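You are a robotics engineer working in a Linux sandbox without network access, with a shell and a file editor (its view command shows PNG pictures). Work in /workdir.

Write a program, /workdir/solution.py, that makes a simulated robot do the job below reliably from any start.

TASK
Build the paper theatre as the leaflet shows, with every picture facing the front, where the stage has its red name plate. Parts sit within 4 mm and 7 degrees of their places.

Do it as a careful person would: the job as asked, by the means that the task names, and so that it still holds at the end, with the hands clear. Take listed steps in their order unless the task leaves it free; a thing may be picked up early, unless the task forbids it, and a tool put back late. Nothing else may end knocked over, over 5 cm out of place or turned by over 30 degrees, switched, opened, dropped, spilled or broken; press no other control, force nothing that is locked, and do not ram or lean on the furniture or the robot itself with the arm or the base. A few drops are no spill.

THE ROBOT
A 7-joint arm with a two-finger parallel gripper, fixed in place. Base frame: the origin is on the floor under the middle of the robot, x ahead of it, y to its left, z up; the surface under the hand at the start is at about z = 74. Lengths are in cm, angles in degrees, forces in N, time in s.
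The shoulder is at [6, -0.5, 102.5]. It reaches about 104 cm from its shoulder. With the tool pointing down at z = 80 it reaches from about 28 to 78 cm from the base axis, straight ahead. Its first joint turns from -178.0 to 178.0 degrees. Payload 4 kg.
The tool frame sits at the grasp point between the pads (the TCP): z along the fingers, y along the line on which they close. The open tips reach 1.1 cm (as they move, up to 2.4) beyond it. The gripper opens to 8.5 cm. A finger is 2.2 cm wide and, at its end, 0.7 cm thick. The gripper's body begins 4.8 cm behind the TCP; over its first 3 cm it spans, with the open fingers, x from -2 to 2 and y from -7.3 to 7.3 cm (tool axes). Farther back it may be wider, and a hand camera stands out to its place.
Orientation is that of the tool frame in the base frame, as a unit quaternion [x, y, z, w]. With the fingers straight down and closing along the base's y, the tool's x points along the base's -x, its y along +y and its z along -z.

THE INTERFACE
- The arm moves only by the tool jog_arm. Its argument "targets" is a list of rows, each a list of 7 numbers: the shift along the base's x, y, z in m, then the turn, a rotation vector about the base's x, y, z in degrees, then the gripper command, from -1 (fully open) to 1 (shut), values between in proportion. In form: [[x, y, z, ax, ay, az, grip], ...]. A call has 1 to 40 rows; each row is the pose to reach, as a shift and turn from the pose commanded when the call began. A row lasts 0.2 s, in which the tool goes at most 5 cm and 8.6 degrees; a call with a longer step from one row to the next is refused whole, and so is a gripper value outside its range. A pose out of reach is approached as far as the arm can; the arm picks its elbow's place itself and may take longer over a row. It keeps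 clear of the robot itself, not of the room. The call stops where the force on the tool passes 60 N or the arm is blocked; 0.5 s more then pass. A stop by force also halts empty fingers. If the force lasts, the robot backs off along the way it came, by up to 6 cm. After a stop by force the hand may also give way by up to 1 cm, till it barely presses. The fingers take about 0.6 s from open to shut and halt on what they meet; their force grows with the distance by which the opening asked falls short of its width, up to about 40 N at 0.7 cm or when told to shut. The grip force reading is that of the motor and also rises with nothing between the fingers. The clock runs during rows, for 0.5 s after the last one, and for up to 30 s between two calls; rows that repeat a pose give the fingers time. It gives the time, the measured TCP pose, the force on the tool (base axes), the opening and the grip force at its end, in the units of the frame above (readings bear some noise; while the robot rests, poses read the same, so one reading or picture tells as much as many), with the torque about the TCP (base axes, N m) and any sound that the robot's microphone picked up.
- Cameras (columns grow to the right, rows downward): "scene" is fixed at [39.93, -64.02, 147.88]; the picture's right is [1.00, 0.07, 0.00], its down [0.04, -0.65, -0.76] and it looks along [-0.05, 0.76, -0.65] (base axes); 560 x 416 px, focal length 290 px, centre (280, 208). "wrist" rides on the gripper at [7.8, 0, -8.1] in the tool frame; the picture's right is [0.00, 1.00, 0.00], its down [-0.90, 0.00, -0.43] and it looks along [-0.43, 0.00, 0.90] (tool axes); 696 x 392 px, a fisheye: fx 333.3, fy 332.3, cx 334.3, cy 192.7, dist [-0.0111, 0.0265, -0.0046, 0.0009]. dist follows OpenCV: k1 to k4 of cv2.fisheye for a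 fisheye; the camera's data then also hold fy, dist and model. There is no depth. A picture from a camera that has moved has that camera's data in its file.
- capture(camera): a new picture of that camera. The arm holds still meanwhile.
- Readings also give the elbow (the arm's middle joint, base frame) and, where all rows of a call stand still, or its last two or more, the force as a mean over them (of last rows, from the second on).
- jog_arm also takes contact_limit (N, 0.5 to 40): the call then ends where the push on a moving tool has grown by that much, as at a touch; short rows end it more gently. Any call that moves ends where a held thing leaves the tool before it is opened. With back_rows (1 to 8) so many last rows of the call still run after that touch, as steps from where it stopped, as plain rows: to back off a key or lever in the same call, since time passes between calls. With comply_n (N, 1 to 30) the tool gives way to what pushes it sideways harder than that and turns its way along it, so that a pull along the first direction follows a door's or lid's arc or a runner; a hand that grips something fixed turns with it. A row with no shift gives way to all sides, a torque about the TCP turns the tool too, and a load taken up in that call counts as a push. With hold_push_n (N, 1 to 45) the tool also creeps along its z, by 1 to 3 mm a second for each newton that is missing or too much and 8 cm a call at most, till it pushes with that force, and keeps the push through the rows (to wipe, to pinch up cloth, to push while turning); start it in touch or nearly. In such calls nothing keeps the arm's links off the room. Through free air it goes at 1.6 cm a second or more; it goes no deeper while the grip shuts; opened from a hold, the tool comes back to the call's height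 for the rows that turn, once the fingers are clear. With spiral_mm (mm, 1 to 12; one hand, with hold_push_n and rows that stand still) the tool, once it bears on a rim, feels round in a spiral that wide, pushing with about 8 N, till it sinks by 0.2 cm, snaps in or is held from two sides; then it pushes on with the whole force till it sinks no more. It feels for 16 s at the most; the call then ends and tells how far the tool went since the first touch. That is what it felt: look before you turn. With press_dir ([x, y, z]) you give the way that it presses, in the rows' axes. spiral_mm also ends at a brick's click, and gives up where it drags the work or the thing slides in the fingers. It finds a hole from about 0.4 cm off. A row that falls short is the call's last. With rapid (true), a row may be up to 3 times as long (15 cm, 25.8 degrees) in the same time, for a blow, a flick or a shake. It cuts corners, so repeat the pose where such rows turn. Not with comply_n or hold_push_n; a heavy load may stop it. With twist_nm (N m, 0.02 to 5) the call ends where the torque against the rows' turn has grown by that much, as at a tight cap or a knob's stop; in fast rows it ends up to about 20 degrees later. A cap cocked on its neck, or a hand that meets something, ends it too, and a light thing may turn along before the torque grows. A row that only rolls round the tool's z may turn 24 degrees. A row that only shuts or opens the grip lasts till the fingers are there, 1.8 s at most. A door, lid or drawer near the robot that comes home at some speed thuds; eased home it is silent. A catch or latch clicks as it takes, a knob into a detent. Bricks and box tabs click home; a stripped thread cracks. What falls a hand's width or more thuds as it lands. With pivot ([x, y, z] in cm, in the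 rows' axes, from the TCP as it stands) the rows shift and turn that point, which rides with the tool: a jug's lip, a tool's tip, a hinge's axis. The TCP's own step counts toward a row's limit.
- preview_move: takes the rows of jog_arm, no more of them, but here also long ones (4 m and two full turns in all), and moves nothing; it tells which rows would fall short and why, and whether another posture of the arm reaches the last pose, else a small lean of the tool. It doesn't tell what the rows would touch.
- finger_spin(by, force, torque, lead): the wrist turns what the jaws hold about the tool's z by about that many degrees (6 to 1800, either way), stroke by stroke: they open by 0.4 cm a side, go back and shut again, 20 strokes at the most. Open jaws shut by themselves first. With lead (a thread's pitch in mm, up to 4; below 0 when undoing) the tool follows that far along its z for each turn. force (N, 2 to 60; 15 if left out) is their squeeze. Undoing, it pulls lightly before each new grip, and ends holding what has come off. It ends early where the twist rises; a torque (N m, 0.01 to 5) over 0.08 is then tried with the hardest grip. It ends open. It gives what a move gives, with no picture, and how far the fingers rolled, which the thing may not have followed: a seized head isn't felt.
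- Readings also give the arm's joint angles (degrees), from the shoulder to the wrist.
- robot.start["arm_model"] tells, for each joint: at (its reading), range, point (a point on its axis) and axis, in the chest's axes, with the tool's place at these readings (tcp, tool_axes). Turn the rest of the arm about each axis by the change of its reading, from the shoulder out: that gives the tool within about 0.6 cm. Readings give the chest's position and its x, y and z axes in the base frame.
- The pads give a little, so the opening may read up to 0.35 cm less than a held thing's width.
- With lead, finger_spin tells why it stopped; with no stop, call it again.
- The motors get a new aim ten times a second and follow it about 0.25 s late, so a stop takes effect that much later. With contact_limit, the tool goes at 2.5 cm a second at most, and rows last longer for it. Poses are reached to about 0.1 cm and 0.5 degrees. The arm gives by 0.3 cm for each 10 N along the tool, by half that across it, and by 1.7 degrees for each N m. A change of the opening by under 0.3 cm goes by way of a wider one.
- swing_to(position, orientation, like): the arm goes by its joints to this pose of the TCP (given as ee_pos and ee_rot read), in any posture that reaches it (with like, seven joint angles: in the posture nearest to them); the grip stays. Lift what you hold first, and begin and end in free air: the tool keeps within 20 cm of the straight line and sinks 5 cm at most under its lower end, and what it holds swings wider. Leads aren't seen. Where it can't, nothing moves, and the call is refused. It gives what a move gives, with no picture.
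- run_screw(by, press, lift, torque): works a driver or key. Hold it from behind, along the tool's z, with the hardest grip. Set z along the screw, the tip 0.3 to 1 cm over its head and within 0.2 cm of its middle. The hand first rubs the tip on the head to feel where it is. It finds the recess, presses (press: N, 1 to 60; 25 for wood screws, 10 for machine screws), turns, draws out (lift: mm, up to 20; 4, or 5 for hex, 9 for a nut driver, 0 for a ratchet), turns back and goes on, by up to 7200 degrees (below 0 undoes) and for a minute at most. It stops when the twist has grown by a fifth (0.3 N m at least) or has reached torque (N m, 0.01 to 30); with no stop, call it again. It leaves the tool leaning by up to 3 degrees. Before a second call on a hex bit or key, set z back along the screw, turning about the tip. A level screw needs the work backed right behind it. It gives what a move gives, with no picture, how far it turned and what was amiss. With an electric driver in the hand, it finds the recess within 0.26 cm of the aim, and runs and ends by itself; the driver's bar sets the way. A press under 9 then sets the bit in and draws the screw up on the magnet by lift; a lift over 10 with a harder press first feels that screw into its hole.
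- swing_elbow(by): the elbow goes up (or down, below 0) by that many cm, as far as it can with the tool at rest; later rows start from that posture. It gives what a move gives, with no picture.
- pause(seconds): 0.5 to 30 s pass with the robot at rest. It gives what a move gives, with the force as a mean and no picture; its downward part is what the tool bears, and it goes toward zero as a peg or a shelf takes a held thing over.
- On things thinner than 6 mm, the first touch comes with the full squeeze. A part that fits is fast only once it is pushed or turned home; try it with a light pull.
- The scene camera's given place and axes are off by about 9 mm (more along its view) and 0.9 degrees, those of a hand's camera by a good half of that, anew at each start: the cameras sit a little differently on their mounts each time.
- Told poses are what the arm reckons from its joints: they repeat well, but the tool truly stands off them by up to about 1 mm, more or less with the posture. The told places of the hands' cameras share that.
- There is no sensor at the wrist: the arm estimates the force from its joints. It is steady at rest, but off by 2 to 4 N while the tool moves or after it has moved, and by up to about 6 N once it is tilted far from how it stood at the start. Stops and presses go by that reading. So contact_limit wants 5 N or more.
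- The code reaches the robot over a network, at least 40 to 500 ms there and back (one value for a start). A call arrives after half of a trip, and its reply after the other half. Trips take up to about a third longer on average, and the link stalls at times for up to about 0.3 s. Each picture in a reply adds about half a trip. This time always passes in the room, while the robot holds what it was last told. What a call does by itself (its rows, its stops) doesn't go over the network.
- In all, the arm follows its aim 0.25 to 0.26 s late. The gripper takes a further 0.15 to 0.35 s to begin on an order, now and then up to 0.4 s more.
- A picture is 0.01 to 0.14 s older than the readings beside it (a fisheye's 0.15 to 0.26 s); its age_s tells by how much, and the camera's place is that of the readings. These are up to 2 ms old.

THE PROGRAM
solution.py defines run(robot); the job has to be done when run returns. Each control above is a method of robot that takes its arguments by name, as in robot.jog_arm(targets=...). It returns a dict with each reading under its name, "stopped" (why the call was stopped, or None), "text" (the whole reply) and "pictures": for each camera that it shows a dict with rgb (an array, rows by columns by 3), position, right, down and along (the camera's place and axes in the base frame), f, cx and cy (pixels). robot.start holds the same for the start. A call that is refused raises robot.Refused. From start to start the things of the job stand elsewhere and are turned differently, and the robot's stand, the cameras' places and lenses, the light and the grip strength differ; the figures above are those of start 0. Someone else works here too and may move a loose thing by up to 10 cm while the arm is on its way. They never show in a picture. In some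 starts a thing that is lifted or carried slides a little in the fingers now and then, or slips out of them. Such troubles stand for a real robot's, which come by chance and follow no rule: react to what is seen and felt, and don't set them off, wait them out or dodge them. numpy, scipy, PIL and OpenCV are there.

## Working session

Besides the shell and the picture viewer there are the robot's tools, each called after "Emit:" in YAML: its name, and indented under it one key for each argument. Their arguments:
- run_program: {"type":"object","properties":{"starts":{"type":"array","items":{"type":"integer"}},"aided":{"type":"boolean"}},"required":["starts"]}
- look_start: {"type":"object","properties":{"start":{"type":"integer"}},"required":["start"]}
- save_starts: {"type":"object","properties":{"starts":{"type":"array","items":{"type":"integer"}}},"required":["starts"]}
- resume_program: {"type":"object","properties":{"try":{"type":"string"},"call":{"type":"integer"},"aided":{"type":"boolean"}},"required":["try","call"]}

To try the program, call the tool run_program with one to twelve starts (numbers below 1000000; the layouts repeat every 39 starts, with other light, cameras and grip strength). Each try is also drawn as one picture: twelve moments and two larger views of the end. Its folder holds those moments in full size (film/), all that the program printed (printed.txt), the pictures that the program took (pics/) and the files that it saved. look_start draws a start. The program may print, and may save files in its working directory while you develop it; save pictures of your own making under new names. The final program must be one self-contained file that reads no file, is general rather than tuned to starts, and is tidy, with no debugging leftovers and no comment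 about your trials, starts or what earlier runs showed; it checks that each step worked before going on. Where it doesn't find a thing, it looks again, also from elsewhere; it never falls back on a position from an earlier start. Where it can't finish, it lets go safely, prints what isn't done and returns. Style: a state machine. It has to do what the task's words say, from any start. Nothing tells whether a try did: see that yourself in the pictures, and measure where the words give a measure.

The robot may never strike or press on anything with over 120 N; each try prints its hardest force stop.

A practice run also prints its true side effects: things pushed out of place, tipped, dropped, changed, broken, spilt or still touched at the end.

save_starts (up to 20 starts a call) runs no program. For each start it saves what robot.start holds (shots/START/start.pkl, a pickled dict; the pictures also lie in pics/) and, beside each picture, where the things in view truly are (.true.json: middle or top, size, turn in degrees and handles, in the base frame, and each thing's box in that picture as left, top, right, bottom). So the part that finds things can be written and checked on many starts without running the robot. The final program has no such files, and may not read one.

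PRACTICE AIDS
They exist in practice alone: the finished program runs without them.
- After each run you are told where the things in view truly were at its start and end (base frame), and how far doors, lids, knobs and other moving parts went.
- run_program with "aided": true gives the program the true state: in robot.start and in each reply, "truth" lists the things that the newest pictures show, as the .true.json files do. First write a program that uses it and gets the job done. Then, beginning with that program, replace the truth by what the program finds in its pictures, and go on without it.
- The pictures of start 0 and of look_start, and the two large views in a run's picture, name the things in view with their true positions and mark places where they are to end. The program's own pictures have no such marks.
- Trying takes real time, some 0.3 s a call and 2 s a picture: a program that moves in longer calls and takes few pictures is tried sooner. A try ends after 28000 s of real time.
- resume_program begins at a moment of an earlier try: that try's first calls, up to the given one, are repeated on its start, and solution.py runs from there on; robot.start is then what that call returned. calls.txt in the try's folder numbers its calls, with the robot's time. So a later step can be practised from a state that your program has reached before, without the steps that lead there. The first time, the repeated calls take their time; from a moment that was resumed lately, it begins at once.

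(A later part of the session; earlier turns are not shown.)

```bash
cd /workdir; ls; wc -l src/*; cat build.sh
```

```text
__pycache__
auto.py
beams.pkl
build.sh
cal.pkl
cards_rect.pkl
dev.py
drops.py
ed.py
ed1.py
ed2.py
ed3.py
ed4.py
ex1.py
ex2.py
ex3.py
ex4.py
ex5.py
ex6.py
ex7.py
ex8.py
explib.py
geo.py
leaf.pkl
pics
rings.py
rs.sh
runs
shots
solution.py
src
src_v1
src_v2
src_v3
src_v4
src_v5
src_v6
start0
strays.pkl
sub.py
t1.py
t10.py
t11.py
t12.py
t13.py
t14.py
t15.py
t16.py
t17.py
t18.py
t19.py
t2.py
t20.py
t21.py
t22.py
t23.py
t24.py
t25.py
t26.py
t27.py
t28.py
t29.py
t3.py
t30.py
t31.py
t32.py
t33.py
t34.py
t35.py
t36.py
t37.py
t38.py
t39.py
t4.py
t40.py
t41.py
t42.py
t43.py
t44.py
t45.py
t46.py
t47.py
t48.py
t5.py
t6.py
t7.py
t8.py
t9.py
t_cal.py
t_cards.py
t_hold.py
tools_view.py
v
z_dev.py
    65 src/a_core.py
   353 src/b_kit.py
   290 src/c_vision.py
   189 src/d_arm.py
   213 src/e_find.py
   209 src/e_stray.py
   266 src/f_plan.py
   135 src/f_stray.py
   562 src/g_job.py
  2282 total
#!/bin/bash
# usage: build.sh [extra files]  -> solution.py
cd /workdir && cat src/[a-y]_*.py "$@" > solution.py && python3 -m py_compile solution.py
```

```bash
cd /workdir; cat src/a_core.py src/b_kit.py
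```

```text
from collections import Counter
from functools import cache
from itertools import chain, product

import cv2
import numpy as np
from scipy.ndimage import gaussian_filter1d, maximum_filter1d, uniform_filter1d
from scipy.spatial import cKDTree
from scipy.spatial.transform import Rotation

# ------------------------------------------------------------------ poses
# A pose is a 4 x 4 matrix.  Lengths are in cm, angles in degrees.


def pose(shift=(0, 0, 0), turn=(0, 0, 0)):
    """The pose with this shift and this rotation vector."""
    T = np.eye(4)
    T[:3, :3] = cv2.Rodrigues(np.radians(np.asarray(turn, float)))[0]
    T[:3, 3] = shift
    return T


def flat(x, y, z, yaw):
    return pose((x, y, z), (0, 0, yaw))


def inv(T):
    out = np.eye(4)
    out[:3, :3] = T[:3, :3].T
    out[:3, 3] = -T[:3, :3].T @ T[:3, 3]
    return out


def at(T, points):
    return np.asarray(points, float) @ T[:3, :3].T + T[:3, 3]


def turn_of(T):
    return Rotation.from_matrix(T[:3, :3]).as_rotvec(degrees=True)


def yaw_of(T):
    return float(np.degrees(np.arctan2(T[1, 0], T[0, 0])))


def wrap(angle):
    return (angle + 180) % 360 - 180


def heading(angle):
    return np.array([np.cos(np.radians(angle)), np.sin(np.radians(angle))])


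def unit(v):
    v = np.asarray(v, float)
    return v / (np.linalg.norm(v, axis=-1, keepdims=True) + 1e-12)


def bilinear(image, uv):
    """The image's values at these pixel places, for any shape of uv."""
    spots = np.asarray(uv, np.float32).reshape(-1, 2)
    count = len(spots)
    spots = np.pad(spots, ((0, -count % 512 + 512), (0, 0))).reshape(-1, 512, 2)
    values = cv2.remap(image, spots, None, cv2.INTER_LINEAR, borderMode=cv2.BORDER_REPLICATE)
    return values.reshape(-1, *image.shape[2:])[:count].reshape(np.shape(uv)[:-1] + image.shape[2:])


# ------------------------------------------------------------------ shapes


class Prism:
    """An outline in the x-z plane, drawn out along y and set at `place` in its owner's frame."""

    CELL = 0.05
    RIM = 2.0

    def __init__(self, outline, thickness, place=None):
        outline = np.array(outline, float)
        ahead = np.roll(outline, -1, 0)
        if np.sum(outline[:, 0] * ahead[:, 1] - ahead[:, 0] * outline[:, 1]) < 0:
            outline = outline[::-1]
        self.outline = outline
        self.place = np.eye(4) if place is None else place
        self.low = np.insert(outline.min(0), 1, -thickness / 2)
        self.high = np.insert(outline.max(0), 1, thickness / 2)
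        self.corners = np.array(list(product(*zip(self.low, self.high))))
        self.field = None if len(outline) == 4 else self._field()

    def _cells(self, xz):
        return (xz - self.low[::2] + self.RIM) / self.CELL

    def _field(self):
        columns, rows = np.ceil(self._cells(self.high[::2] + self.RIM)).astype(int) + 1
        mask = np.zeros((rows, columns), np.uint8)
        cv2.fillPoly(mask, [np.round(self._cells(self.outline) * 16).astype(np.int32)], 1, shift=4)
        outside, inside = (cv2.distanceTransform(m, cv2.DIST_L2, 5) for m in (1 - mask, mask))
        return (outside - inside) * self.CELL

    def inplane(self, points):
        """Signed distance of points from the outline, seen along y."""
        return bilinear(self.field, self._cells(points[..., ::2]))

    def distance(self, points):
        """Signed distance of points, given in the prism's own frame."""
        gaps = np.maximum(self.low - points, points - self.high)
        if self.field is not None:
            beyond = np.linalg.norm(np.maximum(gaps[..., ::2], 0), axis=-1)
            inplane = self.inplane(points)
            gaps = np.stack([np.where(beyond > 0, np.maximum(inplane, beyond), inplane), gaps[..., 1]], -1)
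        return np.linalg.norm(np.maximum(gaps, 0), axis=-1) + np.minimum(gaps.max(-1), 0)

    def blocks(self, eye, points, margin):
        """Which of the sight lines from the eye to the points pass through the prism."""
        span = points - eye
        span = np.where(np.abs(span) < 1e-9, 1e-9, span)
        a, b = (self.low - margin - eye) / span, (self.high + margin - eye) / span
        enter = np.maximum(np.minimum(a, b).max(1), 0)
        leave = np.minimum(np.maximum(a, b).min(1), 1 - (0.3 + 2 * margin) / np.linalg.norm(span, axis=1))
        hit = enter < leave
        if self.field is not None and hit.any():
            steps = enter[hit, None] + (leave - enter)[hit, None] * np.linspace(0, 1, 7)
            probes = eye + steps[..., None] * span[hit, None]
            hit[hit] = (self.inplane(probes) < margin).any(1)
        return hit

    def edges(self, step, faces_only=False):
        """Sample points of the edges, as rows for `line`."""
        rows = []
        corners = np.insert(self.outline, 1, 0, axis=1)
        sides = np.roll(corners, -1, 0) - corners
        normals = unit(np.cross((0, -1, 0), -sides))
        for i, (corner, side, normal) in enumerate(zip(corners, sides, normals)):
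            for y in (self.low[1], self.high[1]):
                start, face = corner + (0, y, 0), (0, np.sign(y), 0)
                rows.append(line(start, start + side, step, face, face if faces_only else normal))
            if not faces_only and np.cross(sides[i - 1], side)[1] < 0:
                rows.append(line(corner + (0, self.low[1], 0), corner + (0, self.high[1], 0), step,
                                 normal, normals[i - 1]))
        return shifted(self.place, np.concatenate(rows))


def box(x, y, z):
    """A block that spans these three ranges."""
    outline = [(x[0], z[0]), (x[1], z[0]), (x[1], z[1]), (x[0], z[1])]
    return Prism(outline, abs(y[1] - y[0]), pose((0, (y[0] + y[1]) / 2, 0)))


def line(start, end, step, face=(0, 0, 1), other_face=(0, 0, 1), groove=False):
    """Samples of an edge.  Each holds its place, its direction, the normals of the two faces
    that meet there, and whether it is a dark groove rather than a step in colour."""
    start, end = np.array(start, float), np.array(end, float)
    count = int(round(np.linalg.norm(end - start) / step))
    rows = np.zeros((count, 5, 3))
    rows[:, 0] = start + (end - start) * (np.arange(count)[:, None] + 0.5) / max(count, 1)
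    rows[:, 1], rows[:, 2], rows[:, 3], rows[:, 4] = unit(end - start), face, other_face, groove
    return rows


def shifted(T, edges):
    out = edges.copy()
    out[:, :4] = edges[:, :4] @ T[:3, :3].T
    out[:, 0] += T[:3, 3]
    return out


class Thing:
    """A rigid thing.  It stands in the room, or rides on a carrier (a board, the stage, the hand)."""

    def __init__(self, name, solids, edges):
        self.name, self.solids, self.edges = name, solids, edges
        self.carrier = None
        self.local = None

    @property
    def pose(self):
        if self.local is None or self.carrier is None:
            return self.local
        base = self.carrier.pose
        return None if base is None else base @ self.local

    def put(self, T, carrier=None):
        self.carrier = carrier
        self.local = T if carrier is None else inv(carrier.pose) @ T

    def placed_solids(self):
        return [(solid, self.pose @ solid.place) for solid in self.solids]


def top_of(thing):
    return at(thing.pose, thing.solids[0].corners)[:, 2].max()


def displacement(thing, T, other):
    """How far the thing's corners move, at the most, from one pose to the other."""
    return np.linalg.norm(at(T, thing.solids[0].corners) - at(other, thing.solids[0].corners), axis=1).max()


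# ------------------------------------------------------------------ the kit
# Stage, boards and cards share their axes: x to the right as seen from the front, y to the
# back, z up.  A card's origin is the middle of its tab's lower edge.  A beam's origin is its
# middle, and its x runs from the end with the crest's slot to the far end.

TABLE_Z = 74.0
STAGE_SIZE = (20.8, 16.8, 2.6)
BOARD_SIZE = (24.0, 26.0, 0.8)
HOLDER_HEIGHT = 1.1
CARD_THICKNESS = 0.2
TAB = 1.4
WING_TOP = 12.4
BEAM_SIZE = (14.2, 1.2, 2.2)
BEAM_NOTCHES = (-5.7, 0.1, 2.9, 5.7)
BEAM_SLOT = -4.3
NOTCH_DEPTH = 1.0
SLOT_DEPTH = 0.85
CREST_TAB = 0.6
BEAM_X, BEAM_Y = 8.2, 1.3
LEAFLET_SIZE = (42.0, 30.6)
LEAFLET_SLOPE = 60.0
LEAFLET_PICTURES = [(-15.2, 22.2, 4.4), (-5.1, 21.8, 4.2), (5.1, 21.8, 4.4), (15.4, 22.2, 2.8), (-15.2, 13.3, 2.8),
                    (-5.1, 13.4, 3.0), (5.1, 13.3, 3.2), (15.3, 13.0, 2.8), (-15.2, 4.7, 2.9), (-2.6, 4.8, 3.6),
                    (12.7, 5.0, 4.3)]


def mirrored(half):
    return half + [(-x, z) for x, z in half[::-1] if x]


def tab_side(half_width):
    return [(half_width - 0.25, 0), (half_width, 0.25), (half_width, TAB)]


def tabbed(body, half_width):
    """The outline of a body, given from its right shoulder round to its left one, with its tab."""
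    return tab_side(half_width) + body + [(-x, z) for x, z in tab_side(half_width)[::-1]]


def flipped(outline):
    return [(-x, z) for x, z in outline]


def top_with_beam_seats(half_width):
    return [(half_width, 12.8), (9.15, 12.8), (8.9, WING_TOP), (7.5, WING_TOP), (7.25, 12.8)]


FOUNTAIN = tabbed(mirrored([(2.03, TAB), (2.03, 2.5), (1.9, 2.65), (1.88, 3.9), (1.7, 4.9), (1.35, 5.8),
                            (0.95, 6.45), (0.5, 6.78), (0, 6.88)]), 1.2)
ARMCHAIR = tabbed(mirrored([(1.72, TAB), (1.8, 2.25), (1.72, 2.65), (1.95, 3.15), (2.05, 4.05), (1.9, 4.5),
                            (1.52, 4.7), (1.48, 5.35), (1.2, 5.95), (0.65, 6.3), (0, 6.4)]), 1.2)
URN = tabbed(mirrored([(1.7, TAB), (1.7, 1.88), (0.6, 1.88), (0.5, 2.1), (1.1, 2.65), (1.35, 3.9), (1.7, 4.45),
                       (1.8, 5.05), (1.6, 5.65), (1.1, 6.1), (0.5, 6.3), (0, 6.35)]), 1.2)
DANCER = tabbed([(1.7, TAB), (1.7, 1.88), (0.3, 1.88), (0.3, 2.4), (1.25, 3.1), (1.2, 3.5), (0.95, 3.8)]
                + mirrored([(1.6, 4.05), (1.8, 4.45), (1.55, 4.85), (0.55, 5.15), (0.6, 5.9), (1.15, 6.65),
                            (0.6, 7.65), (0.3, 7.8)])
                + [(-0.45, 3.7), (-0.45, 1.88), (-1.7, 1.88), (-1.7, TAB)], 1.2)
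LAMPS = [(x + 0.92 * np.cos(a), 2.83 + 0.92 * np.sin(a))
         for x in (5.4, 2.7, 0, -2.7, -5.4) for a in np.linspace(0.05, np.pi - 0.05, 6)]
FOOTLIGHTS = tabbed([(6.6, TAB), (6.6, 2.88)] + LAMPS + [(-6.6, 2.88), (-6.6, TAB)], 4.5)
BACKDROP = tabbed(mirrored([(9.5, TAB)] + top_with_beam_seats(9.5)), 6.0)
TREE = tabbed([(1.6, TAB), (2.05, 2.0), (2.2, 2.7), (1.95, 3.4), (1.4, 3.85), (0.7, 3.98), (-0.2, 3.6), (-0.2, 5.8),
               (0.4, 6.1), (0.7, 6.7), (0.65, 7.25), (1.5, 7.7), (1.85, 8.5), (1.8, 9.25), (2.6, 9.75),
               (2.95, 10.7), (2.7, 11.65), (2.1, 12.2), (1.4, WING_TOP), (-2.22, WING_TOP), (-2.22, TAB)], 1.6)
COLUMN = tabbed([(1.62, TAB), (1.62, 2.8), (1.02, 2.8), (1.02, 10.2), (1.82, 11.2), (1.82, WING_TOP),
                 (-2.2, WING_TOP), (-2.2, TAB)], 1.6)
ARCH = mirrored([(3.0, 10.65), (5.5, 9.35), (6.8, 7.1), (6.8, TAB), (7.1, TAB), (7.1, 0.25), (7.35, 0), (9.05, 0),
                 (9.3, 0.25), (9.3, TAB), (9.8, TAB)] + top_with_beam_seats(9.8))
CREST = mirrored([(7.25, 0), (7.58, CREST_TAB), (9.4, CREST_TAB), (9.4, 2.1), (2.2, 3.8), (1.25, 4.8)])

# In the leaflet's order: name, outline, board, place on the board, length of its holder,
# place on the stage, and the middle and length of each of its slots there.
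FIGURES, SCENERY = "figure board", "scenery board"
CARD_TABLE = [
    ("fountain", FOUNTAIN, FIGURES, (-1.0, -8.5), 3.6, (0.0, 4.2), [(0, 2.4)]),
    ("armchair", ARMCHAIR, FIGURES, (-7.4, -8.5), 3.6, (-2.6, 1.4), [(0, 2.4)]),
    ("flower urn", URN, FIGURES, (-1.0, -2.5), 3.6, (2.6, 1.4), [(0, 2.4)]),
    ("footlights", FOOTLIGHTS, FIGURES, (-4.2, 3.5), 10.2, (0.0, -7.2), [(0, 9.0)]),
    ("dancer", DANCER, FIGURES, (-7.4, -2.5), 3.6, (0.0, -1.6), [(0, 2.4)]),
    ("backdrop", BACKDROP, SCENERY, (0.0, 10.2), 13.2, (0.0, 7.0), [(0, 12.0)]),
    ("left tree", TREE, SCENERY, (-5.5, -3.4), 4.4, (-7.2, 4.2), [(0, 3.2)]),
    ("right tree", flipped(TREE), SCENERY, (5.5, -3.4), 4.4, (7.2, 4.2), [(0, 3.2)]),
    ("left column", COLUMN, SCENERY, (-5.5, -10.2), 4.4, (-7.2, 1.4), [(0, 3.2)]),
    ("right column", flipped(COLUMN), SCENERY, (5.5, -10.2), 4.4, (7.2, 1.4), [(0, 3.2)]),
    ("arch", ARCH, SCENERY, (0.0, 3.4), 19.8, (0.0, -4.4), [(-8.2, 2.2), (8.2, 2.2)]),
    ("crest", CREST, FIGURES, (0.0, 10.0), 12.0, (0.0, BEAM_Y + BEAM_SLOT), []),
]
BEAM_Z = STAGE_SIZE[2] - TAB + WING_TOP - NOTCH_DEPTH + BEAM_SIZE[2] / 2


def slab(size):
    return box((-size[0] / 2, size[0] / 2), (-size[1] / 2, size[1] / 2), (0, size[2]))


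class Slot:
    """A slot that holds a card upright.  `floor` is the pose of the middle of its floor on its carrier."""

    def __init__(self, x, y, top, length, depth):
        self.floor, self.length, self.depth = pose((x, y, top - depth)), length + 0.1, depth
        self.groove = line((x - length / 2 + 0.2, y, top - 0.12), (x + length / 2 - 0.2, y, top - 0.12), 0.4, groove=True)


def make_card(name, outline, board, rack, holder, seat, tabs):
    solid = Prism(outline, CARD_THICKNESS)
    edges = solid.edges(0.45, faces_only=True)
    card = Thing(name, [solid], edges[edges[:, 0, 2] > TAB + 0.05])
    card.outline = solid.edges(0.3, faces_only=True)
    card.faces = [pose((0, side * CARD_THICKNESS / 2, 0), (-90 * side, 0, 0)) for side in (-1, 1)]
    card.symmetric = np.allclose(sorted(solid.outline[:, 0]), sorted(-solid.outline[:, 0]))
    grid = np.array(list(product(np.arange(-10, 10, 0.25), [0], np.arange(0, 13, 0.25))))
    card.spots = grid[solid.inplane(grid) < -0.2]
    card.board = board
    card.rack = pose((*rack, BOARD_SIZE[2]))
    card.holder = box((rack[0] - holder / 2, rack[0] + holder / 2), (rack[1] - 0.81, rack[1] + 0.81),
                      (BOARD_SIZE[2], BOARD_SIZE[2] + HOLDER_HEIGHT))
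    card.rack_slots = [Slot(rack[0] + x, rack[1], BOARD_SIZE[2] + HOLDER_HEIGHT, length, HOLDER_HEIGHT)
                       for x, length in tabs or [(0, holder)]]
    card.seat_slots = [Slot(seat[0] + x, seat[1], STAGE_SIZE[2], length, TAB) for x, length in tabs]
    card.seat = pose((*seat, STAGE_SIZE[2] - TAB if tabs else BEAM_Z + BEAM_SIZE[2] / 2 - SLOT_DEPTH - CREST_TAB))
    card.seat_depth = TAB if tabs else SLOT_DEPTH
    return card


def make_beam(name):
    end, side, top = np.array(BEAM_SIZE) / 2
    block = box((-end, end), (-side, side), (-top, top))
    edges = block.edges(0.1)
    beam = Thing(name, [block], edges[(np.abs(edges[:, 1, 0]) < 0.5) | (np.arange(len(edges)) % 4 == 0)])
    cuts = [(x, -1, NOTCH_DEPTH) for x in BEAM_NOTCHES] + [(BEAM_SLOT, 1, SLOT_DEPTH)]
    grooves = [line((x, y * side, z * (top - 0.3)), (x, y * side, z * (top - depth + 0.1)), 0.1, (0, y, 0), (0, y, 0), True)
               for x, z, depth in cuts for y in (-1, 1)]
    grooves += [line((x, 0.2 - side, z * (top - 0.1)), (x, side - 0.2, z * (top - 0.1)), 0.1, (0, 0, z), (0, 0, z), True)
                for x, z, depth in cuts]
    beam.grooves, beam.slot = np.concatenate(grooves), grooves[-1]
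    beam.outline = block.edges(0.3)
    beam.faces = [pose((0, 0, top)), pose((0, -side, 0), (90, 0, 0))]
    return beam


def make_leaflet(margin=1.2):
    """The leaflet with a margin round it.  Its origin is the middle of its lower edge, on the table."""
    width, height = LEAFLET_SIZE
    side = width / 2 + margin
    outline = [(-side, 0), (side, 0), (side, height + margin), (-side, height + margin)]
    return Thing("leaflet", [Prism(outline, 2 * margin, pose(turn=(LEAFLET_SLOPE - 90, 0, 0)))], None)


class World:
    """What the robot believes about the things of the job."""

    def __init__(self):
        self.cards = [make_card(*row) for row in CARD_TABLE]
        self.card = {card.name: card for card in self.cards}
        self.crest = self.card["crest"]
        self.stage = Thing("stage", [slab(STAGE_SIZE)], slab(STAGE_SIZE).edges(0.4))
        self.boards = {}
        for name in (FIGURES, SCENERY):
            own = [card for card in self.cards if card.board == name]
            solids = [slab(BOARD_SIZE)] + [card.holder for card in own]
            board = self.boards[name] = Thing(name, solids, np.concatenate([s.edges(0.6) for s in solids]))
            for card in own:
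                card.board = card.carrier = board
                card.local = card.rack
        self.beams = [make_beam("first beam"), make_beam("second beam")]
        self.leaflet = make_leaflet()
        self.table = Thing("table", [], None)
        self.table.put(np.eye(4))
        self.slabs, self.parts = [self.stage, *self.boards.values()], self.cards + self.beams
        self.things = [*self.slabs, *self.parts, self.leaflet]

    def slots(self):
        """Every slot, with its carrier and the card that it is meant for."""
        return [(slot, carrier, card) for card in self.cards
                for carrier, slots in ((self.stage, card.seat_slots), (card.board, card.rack_slots)) for slot in slots]

    def solids(self, but=()):
        return [pair for thing in self.things if thing.pose is not None and thing not in but
                for pair in thing.placed_solids()]

    def riders(self, thing):
        return [other for other in self.things if other.carrier is thing]

    def hiders(self, thing):
        """A function that gives all solids as they would stand with this thing at a pose."""
        riders = self.riders(thing)
        others = self.solids(but=[thing, *riders])
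        own = [(solid, solid.place) for solid in thing.solids]
        own += [(solid, rider.local @ solid.place) for rider in riders for solid in rider.solids]
        return lambda T: others + [(solid, T @ place) for solid, place in own]

    def edges(self, thing):
        """The edges that show where the stage or a board is, in its own frame.  The stage's cards may lean."""
        rows = np.concatenate([thing.edges] + [shifted(rider.local, rider.edges) for rider in self.riders(thing)])
        if thing is not self.stage:
            return rows
        grooves = [slot.groove for card in self.cards if card.carrier is not thing for slot in card.seat_slots]
        return np.concatenate([rows[rows[:, 0, 2] < STAGE_SIZE[2] + 2.0], *grooves])


# ------------------------------------------------------------------ the hand

FULL_OPENING = 8.53


def tip_reach(opening):
    """How far the finger tips stand beyond the TCP."""
    return np.sqrt(5.715 ** 2 - (opening / 2 - 0.52) ** 2) - 3.28


PALM = ((-2.0, 2.0), (-4.0, 4.0), (-9.0, -4.8))
WRIST_BLOCKS = [((-4.2, 4.2), (-4.2, 4.2), (-24.0, -8.0)), ((3.0, 10.0), (-2.0, 2.0), (-12.0, -7.0)),
                ((3.0, 8.8), (-4.8, 4.8), (-18.0, -13.0)), ((-6.2, -3.0), (-2.0, 2.0), (-13.0, -8.0))]


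def finger_blocks(opening):
    """Both fingers with their links, as blocks in the tool frame: ranges of x, y and z."""
    half, tip = opening / 2, tip_reach(opening)
    knuckles = np.linspace((half + 2.55, tip - 5.1), (5.55 + 0.08 * opening, -6.3 - 0.28 * opening), 4)
    blocks = [((-1.1, 1.1), (half, half + 0.7), (tip - 1.2, tip)), ((-1.1, 1.1), (half, half + 1.25), (tip - 4.6, tip - 0.9))]
    blocks += [((-1.9, 1.9), (y - 2.5, y + 0.7), (z - 1.3, z + 0.7)) for y, z in knuckles]
    return blocks + [(x, (-y[1], -y[0]), z) for x, y, z in blocks]
```

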